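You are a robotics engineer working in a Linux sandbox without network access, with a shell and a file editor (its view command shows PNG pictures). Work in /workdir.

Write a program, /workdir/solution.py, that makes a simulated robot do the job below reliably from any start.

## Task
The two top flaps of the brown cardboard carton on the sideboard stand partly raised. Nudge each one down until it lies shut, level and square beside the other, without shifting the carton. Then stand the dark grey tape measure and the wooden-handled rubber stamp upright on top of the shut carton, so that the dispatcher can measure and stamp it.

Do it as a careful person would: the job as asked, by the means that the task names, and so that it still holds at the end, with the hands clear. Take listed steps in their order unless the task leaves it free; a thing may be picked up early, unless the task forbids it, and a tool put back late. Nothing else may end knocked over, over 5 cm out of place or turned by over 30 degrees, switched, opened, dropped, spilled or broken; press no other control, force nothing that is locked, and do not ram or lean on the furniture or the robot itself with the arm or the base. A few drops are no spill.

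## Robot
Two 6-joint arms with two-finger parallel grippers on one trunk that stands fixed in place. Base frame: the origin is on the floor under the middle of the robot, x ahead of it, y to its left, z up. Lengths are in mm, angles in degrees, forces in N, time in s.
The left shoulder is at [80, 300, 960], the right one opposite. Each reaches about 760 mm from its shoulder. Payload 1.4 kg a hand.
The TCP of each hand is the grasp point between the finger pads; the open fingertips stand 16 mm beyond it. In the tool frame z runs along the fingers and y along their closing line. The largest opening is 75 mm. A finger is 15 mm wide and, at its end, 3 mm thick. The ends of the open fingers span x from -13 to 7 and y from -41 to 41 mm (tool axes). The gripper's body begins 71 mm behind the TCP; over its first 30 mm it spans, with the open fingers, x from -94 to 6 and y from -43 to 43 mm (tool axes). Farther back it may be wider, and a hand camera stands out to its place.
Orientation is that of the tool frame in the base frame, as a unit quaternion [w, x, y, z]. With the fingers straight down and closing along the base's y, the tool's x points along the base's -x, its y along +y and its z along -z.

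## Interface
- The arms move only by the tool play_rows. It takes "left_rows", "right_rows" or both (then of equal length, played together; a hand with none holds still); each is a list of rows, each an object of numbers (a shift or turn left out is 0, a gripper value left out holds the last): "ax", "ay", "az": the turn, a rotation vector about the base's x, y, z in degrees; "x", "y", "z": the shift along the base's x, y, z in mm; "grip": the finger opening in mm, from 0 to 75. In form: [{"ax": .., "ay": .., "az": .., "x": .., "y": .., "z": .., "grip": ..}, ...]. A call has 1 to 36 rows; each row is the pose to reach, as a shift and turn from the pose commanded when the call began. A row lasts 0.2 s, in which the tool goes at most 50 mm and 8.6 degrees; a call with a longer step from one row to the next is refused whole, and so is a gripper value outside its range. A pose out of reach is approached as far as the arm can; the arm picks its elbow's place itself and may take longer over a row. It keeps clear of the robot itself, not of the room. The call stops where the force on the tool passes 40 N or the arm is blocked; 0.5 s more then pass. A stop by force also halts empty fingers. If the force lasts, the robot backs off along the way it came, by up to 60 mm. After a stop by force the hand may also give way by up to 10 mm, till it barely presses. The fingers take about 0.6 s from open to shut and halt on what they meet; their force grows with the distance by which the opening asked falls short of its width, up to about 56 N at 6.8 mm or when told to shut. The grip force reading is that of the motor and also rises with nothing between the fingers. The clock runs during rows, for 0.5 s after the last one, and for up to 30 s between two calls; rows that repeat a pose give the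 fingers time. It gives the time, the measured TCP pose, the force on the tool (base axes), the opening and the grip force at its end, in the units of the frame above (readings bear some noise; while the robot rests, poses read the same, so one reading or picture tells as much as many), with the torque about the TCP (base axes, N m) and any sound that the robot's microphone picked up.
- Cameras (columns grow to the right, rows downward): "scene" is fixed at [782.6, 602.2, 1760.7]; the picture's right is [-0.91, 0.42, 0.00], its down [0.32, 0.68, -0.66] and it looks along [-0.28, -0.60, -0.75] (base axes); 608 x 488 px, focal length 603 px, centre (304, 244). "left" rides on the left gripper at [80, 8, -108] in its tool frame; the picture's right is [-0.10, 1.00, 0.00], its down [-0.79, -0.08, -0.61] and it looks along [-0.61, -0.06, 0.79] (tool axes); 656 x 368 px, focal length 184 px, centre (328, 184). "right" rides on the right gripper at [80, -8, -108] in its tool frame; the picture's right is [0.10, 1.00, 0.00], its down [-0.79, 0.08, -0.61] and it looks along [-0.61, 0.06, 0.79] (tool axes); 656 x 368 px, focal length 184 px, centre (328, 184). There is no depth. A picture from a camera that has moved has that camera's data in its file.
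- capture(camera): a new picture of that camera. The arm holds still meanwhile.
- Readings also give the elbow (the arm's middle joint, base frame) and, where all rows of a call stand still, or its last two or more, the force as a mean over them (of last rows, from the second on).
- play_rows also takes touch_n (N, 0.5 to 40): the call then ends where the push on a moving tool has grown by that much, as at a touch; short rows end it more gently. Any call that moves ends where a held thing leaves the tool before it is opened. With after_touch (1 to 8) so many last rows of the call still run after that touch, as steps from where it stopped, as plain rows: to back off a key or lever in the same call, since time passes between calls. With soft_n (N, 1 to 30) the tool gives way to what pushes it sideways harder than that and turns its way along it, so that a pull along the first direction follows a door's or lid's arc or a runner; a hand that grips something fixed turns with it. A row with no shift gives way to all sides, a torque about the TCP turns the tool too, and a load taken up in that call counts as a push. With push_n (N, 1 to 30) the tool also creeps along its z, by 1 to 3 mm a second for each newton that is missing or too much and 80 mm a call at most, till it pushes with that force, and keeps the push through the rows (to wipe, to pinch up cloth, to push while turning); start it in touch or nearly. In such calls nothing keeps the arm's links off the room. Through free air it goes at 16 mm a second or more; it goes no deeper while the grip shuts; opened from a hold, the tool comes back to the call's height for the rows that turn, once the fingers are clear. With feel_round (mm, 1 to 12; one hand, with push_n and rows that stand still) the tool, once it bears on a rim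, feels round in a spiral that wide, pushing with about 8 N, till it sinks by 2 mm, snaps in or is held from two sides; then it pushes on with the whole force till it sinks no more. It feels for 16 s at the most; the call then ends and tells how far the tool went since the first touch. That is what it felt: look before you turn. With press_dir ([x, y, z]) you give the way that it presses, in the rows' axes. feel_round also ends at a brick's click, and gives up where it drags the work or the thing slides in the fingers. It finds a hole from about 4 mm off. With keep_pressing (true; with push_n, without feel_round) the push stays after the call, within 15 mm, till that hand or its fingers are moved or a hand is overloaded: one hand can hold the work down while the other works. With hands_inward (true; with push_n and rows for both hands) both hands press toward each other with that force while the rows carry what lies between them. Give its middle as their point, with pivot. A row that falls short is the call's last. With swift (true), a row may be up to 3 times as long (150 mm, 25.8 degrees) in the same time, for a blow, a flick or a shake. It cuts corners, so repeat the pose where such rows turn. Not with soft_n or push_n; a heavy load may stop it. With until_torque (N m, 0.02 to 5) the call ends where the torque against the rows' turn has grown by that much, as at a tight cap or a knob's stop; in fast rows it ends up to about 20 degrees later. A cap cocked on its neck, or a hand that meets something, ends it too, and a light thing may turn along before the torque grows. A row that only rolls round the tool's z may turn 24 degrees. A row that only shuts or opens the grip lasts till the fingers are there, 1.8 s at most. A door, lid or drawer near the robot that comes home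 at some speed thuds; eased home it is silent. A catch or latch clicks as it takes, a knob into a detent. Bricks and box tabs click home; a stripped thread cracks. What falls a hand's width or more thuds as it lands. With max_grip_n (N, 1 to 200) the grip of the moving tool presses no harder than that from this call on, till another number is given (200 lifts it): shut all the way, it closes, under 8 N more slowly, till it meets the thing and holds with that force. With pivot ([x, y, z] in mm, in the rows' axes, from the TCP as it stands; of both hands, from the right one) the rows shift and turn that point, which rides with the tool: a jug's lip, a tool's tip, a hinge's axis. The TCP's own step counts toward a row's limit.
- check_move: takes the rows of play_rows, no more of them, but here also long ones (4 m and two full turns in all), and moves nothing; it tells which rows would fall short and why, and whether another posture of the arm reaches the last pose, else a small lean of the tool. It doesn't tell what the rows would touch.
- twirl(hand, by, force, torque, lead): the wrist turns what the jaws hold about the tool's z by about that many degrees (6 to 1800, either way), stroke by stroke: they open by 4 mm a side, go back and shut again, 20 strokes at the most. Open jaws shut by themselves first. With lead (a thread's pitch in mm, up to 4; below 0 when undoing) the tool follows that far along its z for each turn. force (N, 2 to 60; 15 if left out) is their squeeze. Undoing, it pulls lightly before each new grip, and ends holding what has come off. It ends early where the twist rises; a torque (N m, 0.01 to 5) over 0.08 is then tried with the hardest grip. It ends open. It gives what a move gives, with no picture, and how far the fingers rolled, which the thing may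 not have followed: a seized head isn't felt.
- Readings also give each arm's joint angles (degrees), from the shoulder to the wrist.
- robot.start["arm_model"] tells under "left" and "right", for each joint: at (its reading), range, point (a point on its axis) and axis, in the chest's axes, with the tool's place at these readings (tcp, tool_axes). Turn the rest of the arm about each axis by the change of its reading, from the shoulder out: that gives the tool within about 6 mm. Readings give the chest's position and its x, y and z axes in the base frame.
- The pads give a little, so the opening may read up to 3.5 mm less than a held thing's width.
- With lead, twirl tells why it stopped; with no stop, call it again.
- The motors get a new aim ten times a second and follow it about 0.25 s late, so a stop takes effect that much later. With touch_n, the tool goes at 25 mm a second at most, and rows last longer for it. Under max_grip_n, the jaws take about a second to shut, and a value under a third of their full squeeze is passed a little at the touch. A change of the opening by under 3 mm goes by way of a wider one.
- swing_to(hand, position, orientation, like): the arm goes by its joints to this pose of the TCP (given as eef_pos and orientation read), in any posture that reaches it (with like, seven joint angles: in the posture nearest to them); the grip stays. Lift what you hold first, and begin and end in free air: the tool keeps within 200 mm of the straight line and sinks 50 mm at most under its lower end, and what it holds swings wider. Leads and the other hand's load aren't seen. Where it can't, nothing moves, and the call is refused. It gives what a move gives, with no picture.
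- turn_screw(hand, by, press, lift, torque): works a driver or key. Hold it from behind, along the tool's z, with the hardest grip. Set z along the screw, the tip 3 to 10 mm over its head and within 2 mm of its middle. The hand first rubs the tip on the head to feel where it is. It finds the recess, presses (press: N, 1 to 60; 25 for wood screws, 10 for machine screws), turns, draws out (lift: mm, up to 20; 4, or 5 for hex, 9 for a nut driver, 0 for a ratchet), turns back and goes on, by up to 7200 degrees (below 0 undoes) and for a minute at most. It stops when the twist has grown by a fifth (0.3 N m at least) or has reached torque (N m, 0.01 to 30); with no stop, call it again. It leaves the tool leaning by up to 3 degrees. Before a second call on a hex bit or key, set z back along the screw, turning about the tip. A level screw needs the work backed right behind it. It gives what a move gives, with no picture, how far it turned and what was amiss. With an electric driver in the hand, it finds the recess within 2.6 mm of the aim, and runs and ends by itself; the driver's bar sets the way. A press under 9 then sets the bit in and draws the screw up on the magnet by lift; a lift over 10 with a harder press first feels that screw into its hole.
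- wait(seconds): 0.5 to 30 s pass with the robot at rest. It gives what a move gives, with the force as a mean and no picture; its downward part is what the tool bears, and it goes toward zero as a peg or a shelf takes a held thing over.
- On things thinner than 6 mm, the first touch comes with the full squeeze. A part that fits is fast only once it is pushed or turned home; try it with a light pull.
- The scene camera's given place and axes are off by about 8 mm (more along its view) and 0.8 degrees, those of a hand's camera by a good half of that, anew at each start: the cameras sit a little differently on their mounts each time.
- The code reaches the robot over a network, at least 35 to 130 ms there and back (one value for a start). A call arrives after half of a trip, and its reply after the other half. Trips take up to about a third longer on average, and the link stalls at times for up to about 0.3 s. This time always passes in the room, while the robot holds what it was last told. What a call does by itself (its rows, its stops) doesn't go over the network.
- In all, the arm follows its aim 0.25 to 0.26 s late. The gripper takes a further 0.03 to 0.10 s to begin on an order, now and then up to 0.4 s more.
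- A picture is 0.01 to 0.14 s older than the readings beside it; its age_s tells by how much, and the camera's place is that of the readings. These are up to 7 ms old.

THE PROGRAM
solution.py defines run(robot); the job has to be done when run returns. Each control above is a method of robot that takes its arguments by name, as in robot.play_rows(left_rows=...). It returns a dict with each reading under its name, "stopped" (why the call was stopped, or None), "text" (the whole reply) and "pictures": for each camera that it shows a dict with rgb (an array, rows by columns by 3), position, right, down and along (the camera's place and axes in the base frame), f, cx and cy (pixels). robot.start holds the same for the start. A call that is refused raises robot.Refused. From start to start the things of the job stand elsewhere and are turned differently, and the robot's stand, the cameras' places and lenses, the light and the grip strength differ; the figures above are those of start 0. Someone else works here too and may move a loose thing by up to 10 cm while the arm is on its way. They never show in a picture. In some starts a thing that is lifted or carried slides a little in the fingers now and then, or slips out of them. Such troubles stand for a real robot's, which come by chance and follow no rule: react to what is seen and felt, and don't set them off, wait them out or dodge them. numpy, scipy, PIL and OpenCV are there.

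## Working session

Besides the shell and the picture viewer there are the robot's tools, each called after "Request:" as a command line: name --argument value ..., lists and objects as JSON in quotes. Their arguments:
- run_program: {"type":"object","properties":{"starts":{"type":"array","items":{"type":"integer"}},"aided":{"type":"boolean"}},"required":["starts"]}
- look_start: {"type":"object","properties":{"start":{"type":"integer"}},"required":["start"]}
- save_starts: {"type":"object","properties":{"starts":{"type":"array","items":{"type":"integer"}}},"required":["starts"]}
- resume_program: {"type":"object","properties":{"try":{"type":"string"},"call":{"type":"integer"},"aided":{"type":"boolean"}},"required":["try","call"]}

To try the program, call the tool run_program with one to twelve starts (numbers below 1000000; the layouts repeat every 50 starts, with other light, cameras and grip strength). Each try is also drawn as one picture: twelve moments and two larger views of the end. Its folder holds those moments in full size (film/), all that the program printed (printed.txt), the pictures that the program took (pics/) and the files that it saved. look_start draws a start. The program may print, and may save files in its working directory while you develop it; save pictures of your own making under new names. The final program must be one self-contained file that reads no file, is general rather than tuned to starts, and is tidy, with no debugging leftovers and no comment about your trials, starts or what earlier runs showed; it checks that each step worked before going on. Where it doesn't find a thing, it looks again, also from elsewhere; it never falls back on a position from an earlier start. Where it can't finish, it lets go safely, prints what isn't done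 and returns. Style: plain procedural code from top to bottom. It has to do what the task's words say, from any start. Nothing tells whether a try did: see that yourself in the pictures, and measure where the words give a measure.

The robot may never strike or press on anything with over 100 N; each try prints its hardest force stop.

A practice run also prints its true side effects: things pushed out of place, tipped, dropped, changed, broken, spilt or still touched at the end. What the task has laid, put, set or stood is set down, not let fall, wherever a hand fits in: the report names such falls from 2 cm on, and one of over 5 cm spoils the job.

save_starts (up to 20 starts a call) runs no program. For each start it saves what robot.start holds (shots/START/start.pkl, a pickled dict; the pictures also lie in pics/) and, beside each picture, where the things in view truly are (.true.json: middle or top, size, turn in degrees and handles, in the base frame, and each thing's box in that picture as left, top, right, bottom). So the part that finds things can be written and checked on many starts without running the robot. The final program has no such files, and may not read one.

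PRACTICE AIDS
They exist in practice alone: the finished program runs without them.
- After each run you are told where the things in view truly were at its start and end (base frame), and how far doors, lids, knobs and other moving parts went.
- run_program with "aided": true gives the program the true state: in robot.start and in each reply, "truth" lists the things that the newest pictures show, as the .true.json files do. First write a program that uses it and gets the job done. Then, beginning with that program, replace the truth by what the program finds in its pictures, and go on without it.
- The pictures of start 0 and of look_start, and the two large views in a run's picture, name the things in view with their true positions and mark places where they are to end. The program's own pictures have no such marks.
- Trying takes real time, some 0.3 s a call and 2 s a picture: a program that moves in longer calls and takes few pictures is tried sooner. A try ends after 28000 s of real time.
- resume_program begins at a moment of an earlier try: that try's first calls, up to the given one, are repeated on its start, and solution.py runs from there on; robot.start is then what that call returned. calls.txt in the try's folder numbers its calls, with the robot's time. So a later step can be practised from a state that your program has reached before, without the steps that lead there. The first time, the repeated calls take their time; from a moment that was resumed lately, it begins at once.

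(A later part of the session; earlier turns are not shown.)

Request:
run_program --starts '[40,41,42,43,44,45,46,47,48,49]'

```text
start 40: the program ran to its end; ended at 148 s after 85 calls; force stops 0; side effects: none; picture: runs/028_start40/film.png
truly, at the start (base frame, mm): untaped carton front flap middle [574.0, 95.0, 1076.0], turned to 34.8 degrees (shut 0.0, open 170.0); untaped carton back flap middle [458.0, 69.0, 1076.0], turned to 34.9 degrees (shut 0.0, open 170.0); tape measure middle [482.0, -155.0, 953.0], turned -103.0 degrees; untaped carton middle [516.0, 82.0, 983.0], turned 103.0 degrees; rubber stamp middle [572.0, 339.0, 959.0], turned -173.0 degrees; bolt box middle [456.0, 119.0, 954.0], turned 103.0 degrees; right case latch middle [437.0, 627.0, 934.0], turned to 100.0 degrees (shut 0.0, open 100.0)
truly, at the end (base frame, mm): untaped carton front flap middle [565.0, 93.0, 1048.0], turned to -0.0 degrees (shut 0.0, open 170.0); untaped carton back flap middle [467.0, 71.0, 1048.0], turned to -0.0 degrees (shut 0.0, open 170.0); tape measure middle [530.0, 14.0, 1083.0], turned -147.0 degrees; untaped carton middle [516.0, 82.0, 983.0], turned 103.0 degrees; rubber stamp middle [535.0, 135.0, 1089.0], turned 164.0 degrees
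truly, parts that move: untaped carton front flap turns from 0 (shut) to 170 (open) degrees: 34.8 at the start, -0 to 34.8 on the way, -0 at the end; untaped carton back flap turns from 0 (shut) to 170 (open) degrees: 34.9 at the start, -0 to 34.9 on the way, -0 at the end; right case latch turns from 0 (shut) to 100 (open) degrees: 100 at the start, 100 to 100 on the way, 100 at the end; tool case lid turns from 180 (shut) to 0 (open) degrees: -0 at the start, -0 to -0 on the way, -0 at the end

start 41: the program ran to its end; ended at 162 s after 91 calls; force stops 0; side effects: none; picture: runs/028_start41/film.png
truly, at the start (base frame, mm): untaped carton front flap middle [672.0, 116.0, 1076.0], turned to 34.8 degrees (shut 0.0, open 170.0); untaped carton back flap middle [606.0, 18.0, 1076.0], turned to 34.9 degrees (shut 0.0, open 170.0); tape measure middle [549.0, -260.0, 953.0], turned 138.0 degrees; untaped carton middle [639.0, 67.0, 983.0], turned 146.0 degrees; rubber stamp middle [630.0, 272.0, 959.0], turned 6.0 degrees; right case latch middle [537.0, 577.0, 934.0], turned to 100.0 degrees (shut 0.0, open 100.0); bolt box middle [570.0, 53.0, 954.0], turned 146.0 degrees; fourth sideboard door middle [421.0, 280.0, 477.0], turned to 0.0 degrees (shut 0.0, open 100.0)
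truly, at the end (base frame, mm): untaped carton front flap middle [667.0, 109.0, 1048.0], turned to -0.0 degrees (shut 0.0, open 170.0); untaped carton back flap middle [611.0, 25.0, 1048.0], turned to -0.0 degrees (shut 0.0, open 170.0); tape measure middle [584.0, 69.0, 1083.0], turned -146.0 degrees; untaped carton middle [639.0, 67.0, 983.0], turned 146.0 degrees; rubber stamp middle [601.0, 150.0, 1089.0], turned 26.0 degrees
truly, parts that move: untaped carton front flap turns from 0 (shut) to 170 (open) degrees: 34.8 at the start, -0 to 34.8 on the way, -0 at the end; untaped carton back flap turns from 0 (shut) to 170 (open) degrees: 34.9 at the start, -0 to 34.9 on the way, -0 at the end; right case latch turns from 0 (shut) to 100 (open) degrees: 100 at the start, 100 to 100 on the way, 100 at the end; fourth sideboard door turns from 0 (shut) to 100 (open) degrees: 0 at the start, 0 to 0 on the way, 0 at the end

start 42: the program ran to its end; ended at 208 s after 116 calls; force stops 0; side effects: none; picture: runs/028_start42/film.png
truly, at the start (base frame, mm): untaped carton front flap middle [546.0, -156.0, 1076.0], turned to 34.8 degrees (shut 0.0, open 170.0); untaped carton back flap middle [496.0, -48.0, 1076.0], turned to 34.9 degrees (shut 0.0, open 170.0); tape measure middle [519.0, -322.0, 953.0], turned -50.0 degrees; untaped carton middle [521.0, -102.0, 983.0], turned 25.0 degrees; rubber stamp middle [552.0, 153.0, 959.0], turned 61.0 degrees; pin box middle [436.0, -86.0, 954.0], turned 25.0 degrees; right case latch middle [537.0, 477.0, 934.0], turned to 100.0 degrees (shut 0.0, open 100.0); bolt box middle [545.0, -36.0, 954.0], turned 25.0 degrees; left case latch middle [537.0, 653.0, 934.0], turned to 100.0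 degrees (shut 0.0, open 100.0); fifth sideboard door middle [421.0, -195.0, 477.0], turned to 0.0 degrees (shut 0.0, open 100.0); fourth sideboard door middle [421.0, 180.0, 477.0], turned to 0.0 degrees (shut 0.0, open 100.0); hex socket middle [720.0, 460.0, 936.0], turned -90.0 degrees
truly, at the end (base frame, mm): untaped carton front flap middle [542.0, -148.0, 1048.0], turned to -0.0 degrees (shut 0.0, open 170.0); untaped carton back flap middle [500.0, -56.0, 1048.0], turned to -0.0 degrees (shut 0.0, open 170.0); tape measure middle [590.0, -106.0, 1083.0], turned 19.0 degrees; untaped carton middle [521.0, -102.0, 983.0], turned 25.0 degrees; rubber stamp middle [495.0, -155.0, 1089.0], turned 36.0 degrees; right case latch middle [537.0, 477.0, 934.0], turned to 100.0 degrees (shut 0.0, open 100.0)
truly, parts that move: untaped carton front flap turns from 0 (shut) to 170 (open) degrees: 34.8 at the start, -0 to 34.8 on the way, -0 at the end; untaped carton back flap turns from 0 (shut) to 170 (open) degrees: 34.9 at the start, -0 to 34.9 on the way, -0 at the end; right case latch turns from 0 (shut) to 100 (open) degrees: 100 at the start, 100 to 100 on the way, 100 at the end; left case latch turns from 0 (shut) to 100 (open) degrees: 100 at the start, 100 to 100 on the way, 100 at the end; fifth sideboard door turns from 0 (shut) to 100 (open) degrees: 0 at the start, 0 to 0 on the way, 0 at the end; fourth sideboard door turns from 0 (shut) to 100 (open) degrees: 0 at the start, 0 to 0 on the way, 0 at the end

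start 43: the program ran to its end; ended at 204 s after 116 calls; force stops 0; side effects: none; picture: runs/028_start43/film.png
truly, at the start (base frame, mm): untaped carton front flap middle [514.0, -69.0, 1076.0], turned to 34.8 degrees (shut 0.0, open 170.0); untaped carton back flap middle [502.0, 49.0, 1076.0], turned to 34.9 degrees (shut 0.0, open 170.0); tape measure middle [705.0, -198.0, 953.0], turned 70.0 degrees; untaped carton middle [508.0, -10.0, 983.0], turned 6.0 degrees; rubber stamp middle [614.0, 197.0, 959.0], turned 22.0 degrees; pin box middle [433.0, 32.0, 954.0], turned 6.0 degrees; bolt box middle [552.0, 45.0, 954.0], turned 6.0 degrees; right case latch middle [537.0, 577.0, 934.0], turned to 100.0 degrees (shut 0.0, open 100.0); fourth sideboard door middle [421.0, 280.0, 477.0], turned to 0.0 degrees (shut 0.0, open 100.0)
truly, at the end (base frame, mm): untaped carton front flap middle [513.0, -60.0, 1048.0], turned to -0.0 degrees (shut 0.0, open 170.0); untaped carton back flap middle [503.0, 40.0, 1048.0], turned to -0.0 degrees (shut 0.0, open 170.0); tape measure middle [572.0, -39.0, 1083.0], turned 25.0 degrees; untaped carton middle [508.0, -10.0, 983.0], turned 6.0 degrees; rubber stamp middle [450.0, -46.0, 1089.0], turned -5.0 degrees; pin box middle [433.0, 32.0, 954.0], turned 6.0 degrees; bolt box middle [552.0, 45.0, 954.0], turned 6.0 degrees
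truly, parts that move: untaped carton front flap turns from 0 (shut) to 170 (open) degrees: 34.8 at the start, -0 to 34.8 on the way, -0 at the end; untaped carton back flap turns from 0 (shut) to 170 (open) degrees: 34.9 at the start, -0 to 34.9 on the way, -0 at the end; right case latch turns from 0 (shut) to 100 (open) degrees: 100 at the start, 100 to 100 on the way, 100 at the end; fourth sideboard door turns from 0 (shut) to 100 (open) degrees: 0 at the start, 0 to 0 on the way, 0 at the end

start 44: the program ran to its end; ended at 259 s after 134 calls; force stops 0; side effects: none; picture: runs/028_start44/film.png
truly, at the start (base frame, mm): untaped carton front flap middle [579.0, -95.0, 1076.0], turned to 34.8 degrees (shut 0.0, open 170.0); untaped carton back flap middle [461.0, -97.0, 1076.0], turned to 34.9 degrees (shut 0.0, open 170.0); tape measure middle [616.0, -310.0, 953.0], turned 9.0 degrees; untaped carton middle [520.0, -96.0, 983.0], turned 91.0 degrees; rubber stamp middle [521.0, 174.0, 959.0], turned 25.0 degrees; right case latch middle [437.0, 527.0, 934.0], turned to 100.0 degrees (shut 0.0, open 100.0); pin box middle [471.0, -167.0, 954.0], turned 91.0 degrees; hex socket middle [620.0, 510.0, 936.0], turned -90.0 degrees; tool case middle [560.0, 615.0, 937.0], turned -90.0 degrees; hex socket middle [650.0, 540.0, 936.0], turned -90.0 degrees; left case latch middle [437.0, 703.0, 934.0], turned to 100.0 degrees (shut 0.0, open 100.0)
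truly, at the end (base frame, mm): untaped carton front flap middle [571.0, -95.0, 1048.0], turned to -0.0 degrees (shut 0.0, open 170.0); untaped carton back flap middle [470.0, -97.0, 1048.0], turned to -0.0 degrees (shut 0.0, open 170.0); tape measure middle [548.0, -166.0, 1083.0], turned 14.0 degrees; untaped carton middle [520.0, -96.0, 983.0], turned 91.0 degrees; rubber stamp middle [489.0, -53.0, 1089.0], turned 2.0 degrees; right case latch middle [437.0, 527.0, 934.0], turned to 100.0 degrees (shut 0.0, open 100.0); hex socket middle [620.0, 510.0, 936.0], turned -90.0 degrees; hex socket middle [650.0, 540.0, 936.0], turned -90.0 degrees; tool case middle [560.0, 615.0, 937.0], turned -90.0 degrees
truly, parts that move: untaped carton front flap turns from 0 (shut) to 170 (open) degrees: 34.8 at the start, -0 to 34.8 on the way, -0 at the end; untaped carton back flap turns from 0 (shut) to 170 (open) degrees: 34.9 at the start, -0 to 34.9 on the way, -0 at the end; right case latch turns from 0 (shut) to 100 (open) degrees: 100 at the start, 100 to 100 on the way, 100 at the end; left case latch turns from 0 (shut) to 100 (open) degrees: 100 at the start, 100 to 100 on the way, 100 at the end

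start 45: the program ran to its end; ended at 181 s after 108 calls; force stops 0; side effects: none; picture: runs/028_start45/film.png
truly, at the start (base frame, mm): untaped carton front flap middle [595.0, -60.0, 1076.0], turned to 34.8 degrees (shut 0.0, open 170.0); untaped carton back flap middle [709.0, -90.0, 1076.0], turned to 34.9 degrees (shut 0.0, open 170.0); tape measure middle [626.0, -412.0, 953.0], turned -122.0 degrees; untaped carton middle [652.0, -75.0, 983.0], turned -105.0 degrees; rubber stamp middle [665.0, 159.0, 959.0], turned -163.0 degrees; right case latch middle [487.0, 527.0, 934.0], turned to 100.0 degrees (shut 0.0, open 100.0)
truly, at the end (base frame, mm): untaped carton front flap middle [603.0, -62.0, 1048.0], turned to -0.0 degrees (shut 0.0, open 170.0); untaped carton back flap middle [701.0, -88.0, 1048.0], turned to -0.0 degrees (shut 0.0, open 170.0); tape measure middle [610.0, -132.0, 1083.0], turned -162.0 degrees; untaped carton middle [652.0, -75.0, 983.0], turned -105.0 degrees; rubber stamp middle [634.0, 6.0, 1089.0], turned -174.0 degrees
truly, parts that move: untaped carton front flap turns from 0 (shut) to 170 (open) degrees: 34.8 at the start, -0 to 34.8 on the way, -0 at the end; untaped carton back flap turns from 0 (shut) to 170 (open) degrees: 34.9 at the start, -0 to 34.9 on the way, -0 at the end; right case latch turns from 0 (shut) to 100 (open) degrees: 100 at the start, 100 to 100 on the way, 100 at the end

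start 46: the program ran to its end; ended at 155 s after 86 calls; force stops 0; side effects: none; picture: runs/028_start46/film.png
truly, at the start (base frame, mm): untaped carton front flap middle [626.0, -3.0, 1076.0], turned to 34.8 degrees (shut 0.0, open 170.0); untaped carton back flap middle [510.0, -27.0, 1076.0], turned to 34.9 degrees (shut 0.0, open 170.0); tape measure middle [522.0, -240.0, 953.0], turned -160.0 degrees; untaped carton middle [568.0, -15.0, 983.0], turned 101.0 degrees; rubber stamp middle [424.0, 184.0, 959.0], turned 172.0 degrees; right case latch middle [487.0, 527.0, 934.0], turned to 100.0 degrees (shut 0.0, open 100.0); bolt box middle [509.0, 24.0, 954.0], turned 101.0 degrees; hex socket middle [670.0, 510.0, 936.0], turned -90.0 degrees
truly, at the end (base frame, mm): untaped carton front flap middle [618.0, -5.0, 1048.0], turned to -0.0 degrees (shut 0.0, open 170.0); untaped carton back flap middle [518.0, -25.0, 1048.0], turned to -0.0 degrees (shut 0.0, open 170.0); tape measure middle [588.0, -86.0, 1083.0], turned -161.0 degrees; untaped carton middle [568.0, -15.0, 983.0], turned 101.0 degrees; rubber stamp middle [527.0, 41.0, 1089.0], turned 161.0 degrees; right case latch middle [487.0, 527.0, 934.0], turned to 100.0 degrees (shut 0.0, open 100.0); hex socket middle [670.0, 510.0, 936.0], turned -90.0 degrees
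truly, parts that move: untaped carton front flap turns from 0 (shut) to 170 (open) degrees: 34.8 at the start, -0 to 34.8 on the way, -0 at the end; untaped carton back flap turns from 0 (shut) to 170 (open) degrees: 34.9 at the start, -0 to 34.9 on the way, -0 at the end; right case latch turns from 0 (shut) to 100 (open) degrees: 100 at the start, 100 to 100 on the way, 100 at the end

start 47: the program ran to its end; ended at 158 s after 87 calls; force stops 0; side effects: none; picture: runs/028_start47/film.png
truly, at the start (base frame, mm): untaped carton front flap middle [574.0, -45.0, 1076.0], turned to 34.8 degrees (shut 0.0, open 170.0); untaped carton back flap middle [680.0, -101.0, 1076.0], turned to 34.9 degrees (shut 0.0, open 170.0); tape measure middle [577.0, -283.0, 953.0], turned -160.0 degrees; untaped carton middle [627.0, -73.0, 983.0], turned -118.0 degrees; rubber stamp middle [582.0, 293.0, 959.0], turned 176.0 degrees; right case latch middle [587.0, 527.0, 934.0], turned to 100.0 degrees (shut 0.0, open 100.0); bolt box middle [648.0, -140.0, 954.0], turned -118.0 degrees; fourth sideboard door middle [471.0, 230.0, 477.0], turned to 0.0 degrees (shut 0.0, open 100.0)
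truly, at the end (base frame, mm): untaped carton front flap middle [582.0, -50.0, 1048.0], turned to -0.0 degrees (shut 0.0, open 170.0); untaped carton back flap middle [672.0, -96.0, 1048.0], turned to -0.0 degrees (shut 0.0, open 170.0); tape measure middle [596.0, -137.0, 1083.0], turned -165.0 degrees; untaped carton middle [627.0, -73.0, 983.0], turned -118.0 degrees; rubber stamp middle [615.0, 1.0, 1089.0], turned 146.0 degrees; right case latch middle [587.0, 527.0, 934.0], turned to 100.0 degrees (shut 0.0, open 100.0)
truly, parts that move: untaped carton front flap turns from 0 (shut) to 170 (open) degrees: 34.8 at the start, -0 to 34.8 on the way, -0 at the end; untaped carton back flap turns from 0 (shut) to 170 (open) degrees: 34.9 at the start, -0 to 34.9 on the way, -0 at the end; right case latch turns from 0 (shut) to 100 (open) degrees: 100 at the start, 100 to 100 on the way, 100 at the end; fourth sideboard door turns from 0 (shut) to 100 (open) degrees: 0 at the start, 0 to 0 on the way, 0 at the end; left case latch turns from 0 (shut) to 100 (open) degrees: 100 at the start, 100 to 100 on the way, 100 at the end

start 48: the program ran to its end; ended at 159 s after 90 calls; force stops 0; side effects: none; picture: runs/028_start48/film.png
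truly, at the start (base frame, mm): untaped carton front flap middle [655.0, 93.0, 1076.0], turned to 34.8 degrees (shut 0.0, open 170.0); untaped carton back flap middle [603.0, -13.0, 1076.0], turned to 34.8 degrees (shut 0.0, open 170.0); tape measure middle [621.0, -287.0, 953.0], turned 35.0 degrees; untaped carton middle [629.0, 40.0, 983.0], turned 154.0 degrees; rubber stamp middle [600.0, 300.0, 959.0], turned 115.0 degrees; right case latch middle [487.0, 627.0, 934.0], turned to 100.0 degrees (shut 0.0, open 100.0); bolt box middle [562.0, 17.0, 954.0], turned 154.0 degrees
truly, at the end (base frame, mm): untaped carton front flap middle [651.0, 85.0, 1048.0], turned to -0.0 degrees (shut 0.0, open 170.0); untaped carton back flap middle [607.0, -5.0, 1048.0], turned to -0.0 degrees (shut 0.0, open 170.0); tape measure middle [568.0, 25.0, 1083.0], turned 34.0 degrees; untaped carton middle [629.0, 40.0, 983.0], turned 154.0 degrees; rubber stamp middle [589.0, 105.0, 1089.0], turned 95.0 degrees; bolt box middle [562.0, 17.0, 954.0], turned 154.0 degrees
truly, parts that move: untaped carton front flap turns from 0 (shut) to 170 (open) degrees: 34.8 at the start, -0 to 34.8 on the way, -0 at the end; untaped carton back flap turns from 0 (shut) to 170 (open) degrees: 34.8 at the start, -0 to 34.8 on the way, -0 at the end; right case latch turns from 0 (shut) to 100 (open) degrees: 100 at the start, 100 to 100 on the way, 100 at the end

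start 49: the program ran to its end; ended at 191 s after 115 calls; force stops 0; side effects: none; picture: runs/028_start49/film.png
truly, at the start (base frame, mm): untaped carton front flap middle [448.0, -17.0, 1076.0], turned to 34.8 degrees (shut 0.0, open 170.0); untaped carton back flap middle [564.0, 13.0, 1076.0], turned to 34.9 degrees (shut 0.0, open 170.0); tape measure middle [682.0, -227.0, 953.0], turned 109.0 degrees; untaped carton middle [506.0, -2.0, 983.0], turned -76.0 degrees; rubber stamp middle [608.0, 221.0, 959.0], turned 7.0 degrees; pin box middle [537.0, 78.0, 954.0], turned -76.0 degrees; right case latch middle [487.0, 627.0, 934.0], turned to 100.0 degrees (shut 0.0, open 100.0); bolt box middle [567.0, -38.0, 954.0], turned -76.0 degrees
truly, at the end (base frame, mm): untaped carton front flap middle [457.0, -14.0, 1048.0], turned to -0.0 degrees (shut 0.0, open 170.0); untaped carton back flap middle [555.0, 10.0, 1048.0], turned to -0.0 degrees (shut 0.0, open 170.0); tape measure middle [544.0, -64.0, 1083.0], turned -156.0 degrees; untaped carton middle [506.0, -2.0, 983.0], turned -76.0 degrees; rubber stamp middle [466.0, 23.0, 1089.0], turned -11.0 degrees
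truly, parts that move: untaped carton front flap turns from 0 (shut) to 170 (open) degrees: 34.8 at the start, -0 to 34.8 on the way, -0 at the end; untaped carton back flap turns from 0 (shut) to 170 (open) degrees: 34.9 at the start, -0 to 34.9 on the way, -0 at the end; right case latch turns from 0 (shut) to 100 (open) degrees: 100 at the start, 100 to 100 on the way, 100 at the end
```

```bash
cd /workdir && sed -n 44,47p runs/027_start4317/calls.txt | cut -c1-160; for r in runs/028*; do echo "$r printed:$(wc -c < $r/printed.txt) $(awk '{printf "%s", ($4=="capture")?"C":"."}' $r/calls.txt)"; awk 'NF>4' $r/calls.txt | cut -c1-160; done; ls runs/028_start44/pics | grep png | tr '\n' ' ' | sed 's/.png//g'
python3 - <<'EOF'
import cv2,glob,numpy as np
T=[]
for n in range(40,50):
    f=sorted(glob.glob(f'/workdir/runs/028_start{n}/pics/*_scene.png'))[-1]
    im=cv2.resize(cv2.imread(f),(380,305),interpolation=cv2.INTER_AREA); cv2.putText(im,str(n),(6,26),0,.9,(0,0,255),2); T.append(im)
cv2.imwrite('/tmp/m.png',np.vstack([np.hstack(T[:5]),np.hstack(T[5:])]))
EOF
```

```text
44 85.1 s play_rows
45 86.7 s play_rows
46 89.2 s play_rows
47 90.5 s play_rows
runs/028_start40 printed:0 C.C.C.CC...........C.CC..........C.CC.C..C...C..........C..CC.C..C....C.........C.CCC
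runs/028_start41 printed:0 ..C.C.C.CC.........C.CC.........C.CC.C..C......C............C..CC..C..C....C..........C.CCC
runs/028_start42 printed:0 ..C.C.C.CC...........C.CC..........C..CC..C..C................C.CC..C..C....C........C.CC...C..C...C...........C.CCC
runs/028_start43 printed:0 ..C.C.C.CC...........C.CC..........C.CC..C..C...............C.CC...C..C....C...........C..CC.C.C.....C.........C.CCC
runs/028_start44 printed:0 C.C.C.CC.........C.CC..........C..CC.C..C..........CCCC..CC...C.C........CCCC..CC..C..C.....C...........C..CC..C.C....C..........C.CCC
runs/028_start45 printed:0 C.C.C.CC.........C.CC.........C..CC.C..C...............C.CC..C.C....C............C..CC.C.C....C........C.CCC
runs/028_start46 printed:0 C.C.C.CC...........C.CC..........C..CC.C.C....C..........C..CC..C.C....C.........C.CCC
runs/028_start47 printed:0 ..C.C.C.CC........C.CC.........C..CC.C..C....C..........C..CC.C.C......C..........C.CCC
runs/028_start48 printed:0 C.C.C.CC..........C.CC..........C.CC.CC.C..C....C..........C..CC.C..C....C...........C.CCC
runs/028_start49 printed:0 C.C.C.CC........C.CC........C.CC.CC.C...C...............C.CC...C..C......C...........C..CC..C.C.....C.........C.CCC
000_left 000_right 000_scene 001_scene 003_left 005_right 008_scene 009_right 021_scene 024_scene 025_right 039_scene 042_scene 043_right 045_right 049_right 063_scene 064_left 065_right 066_scene 070_scene 071_right 076_right 078_right 089_scene 090_left 091_right 092_scene 096_scene 097_right 100_right 104_right 111_right 124_right 127_scene 128_left 131_left 133_left 139_left 151_left 153_scene 154_scene 155_scene 
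```

View /tmp/m.png

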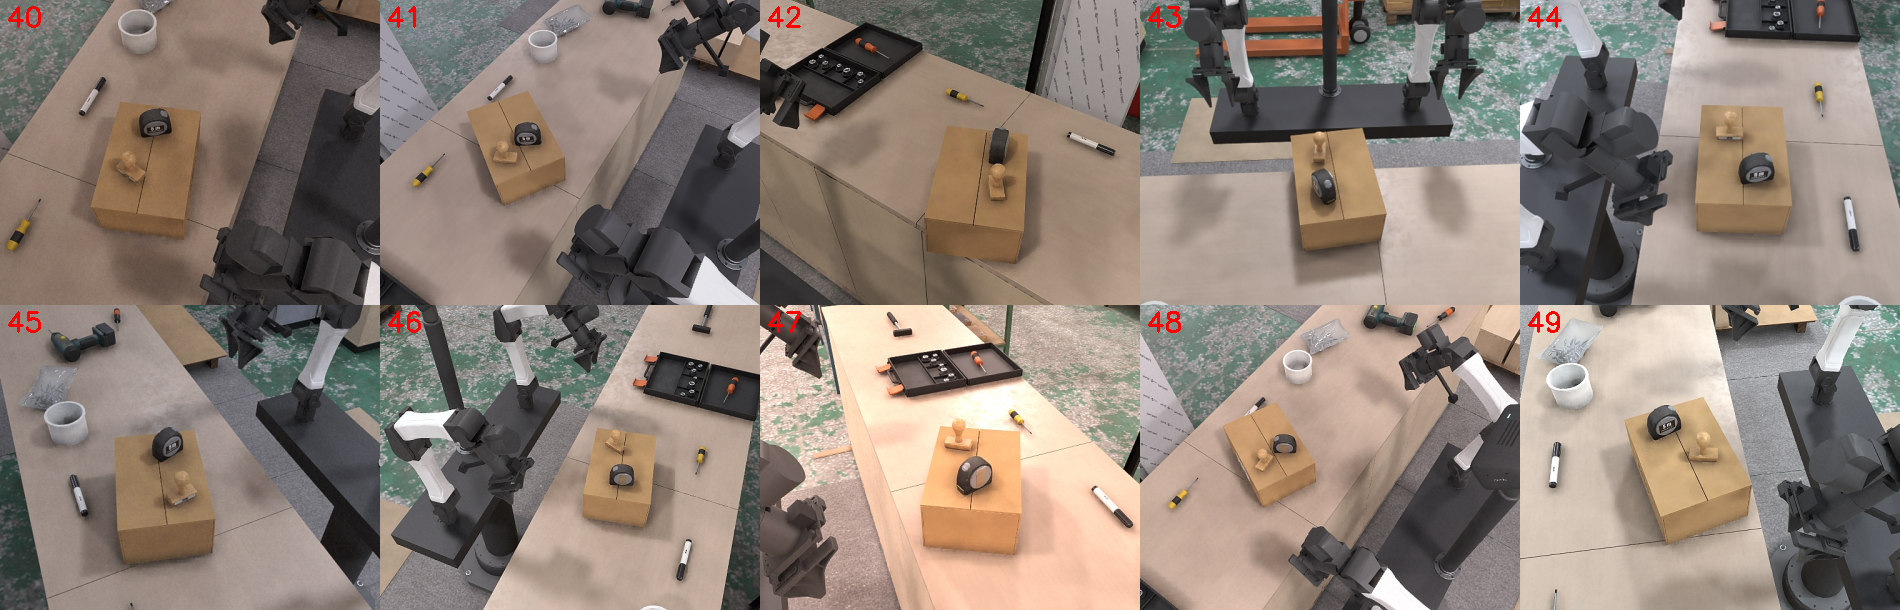

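```bash
cd /workdir && sed -n '41,52p;65,74p' runs/028_start44/calls.txt | awk '{printf "%s:%s%s ", $1,$2,($4=="capture")?"C":""}'; echo; sed -n '42,52p' runs/024_start4012/calls.txt | awk '{printf "%s:%s%s ", $1,$2,($4=="capture")?"C":""}'; echo; ls runs/028_start44/film | tr '\n' ' '; md5sum solution.py runs/028_start44/solution.py
python3 - <<'EOF'
import cv2,glob,numpy as np
T=[]
for n in ('049_right','065_right','078_right','091_right','104_right','111_right'):
    im=cv2.imread(f'/workdir/runs/028_start44/pics/{n}.png')[0:300,180:480].copy(); cv2.putText(im,n,(6,22),0,.6,(0,0,255),2); T.append(im)
for n in ('042_scene','063_scene','089_scene'):
    im=cv2.resize(cv2.imread(f'/workdir/runs/028_start44/pics/{n}.png')[88:,208:],(300,300),interpolation=cv2.INTER_AREA); cv2.putText(im,n,(6,22),0,.6,(0,0,255),2); T.append(im)
cv2.imwrite('/tmp/m.png',np.vstack([np.hstack(T[i:i+3]) for i in (0,3,6)]))
EOF
```

```text
41:80.9C 42:82.4 43:83.3 44:85.6 45:87.2 46:90.2 47:91.6 48:93.2 49:94.7 50:96.0 51:97.9 52:98.0C 65:135.2C 66:138.5 67:140.1 68:142.6 69:143.9 70:145.5 71:147.1 72:148.3 73:150.4 74:150.5C 
42:91.1 43:93.7 44:96.4 45:97.6 46:99.2 47:100.9 48:102.2 49:105.6 50:105.7C 51:105.9C 52:106.2C 
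00_0s.png 01_21s.png 02_46s.png 03_60s.png 04_79s.png 05_98s.png 06_124s.png 07_147s.png 08_178s.png 09_211s.png 10_258s.png 11_259s.png ad38f326aa1ceef39cee9de1bf7cd494  solution.py
ad38f326aa1ceef39cee9de1bf7cd494  runs/028_start44/solution.py
```

View /tmp/m.png

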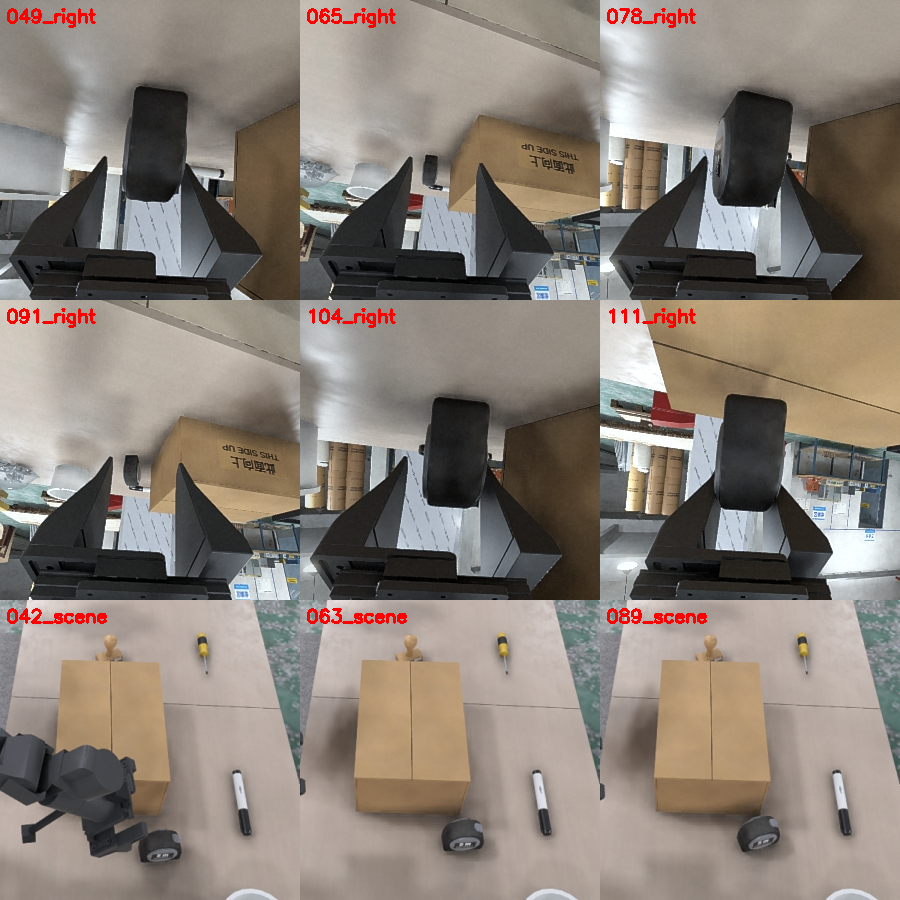

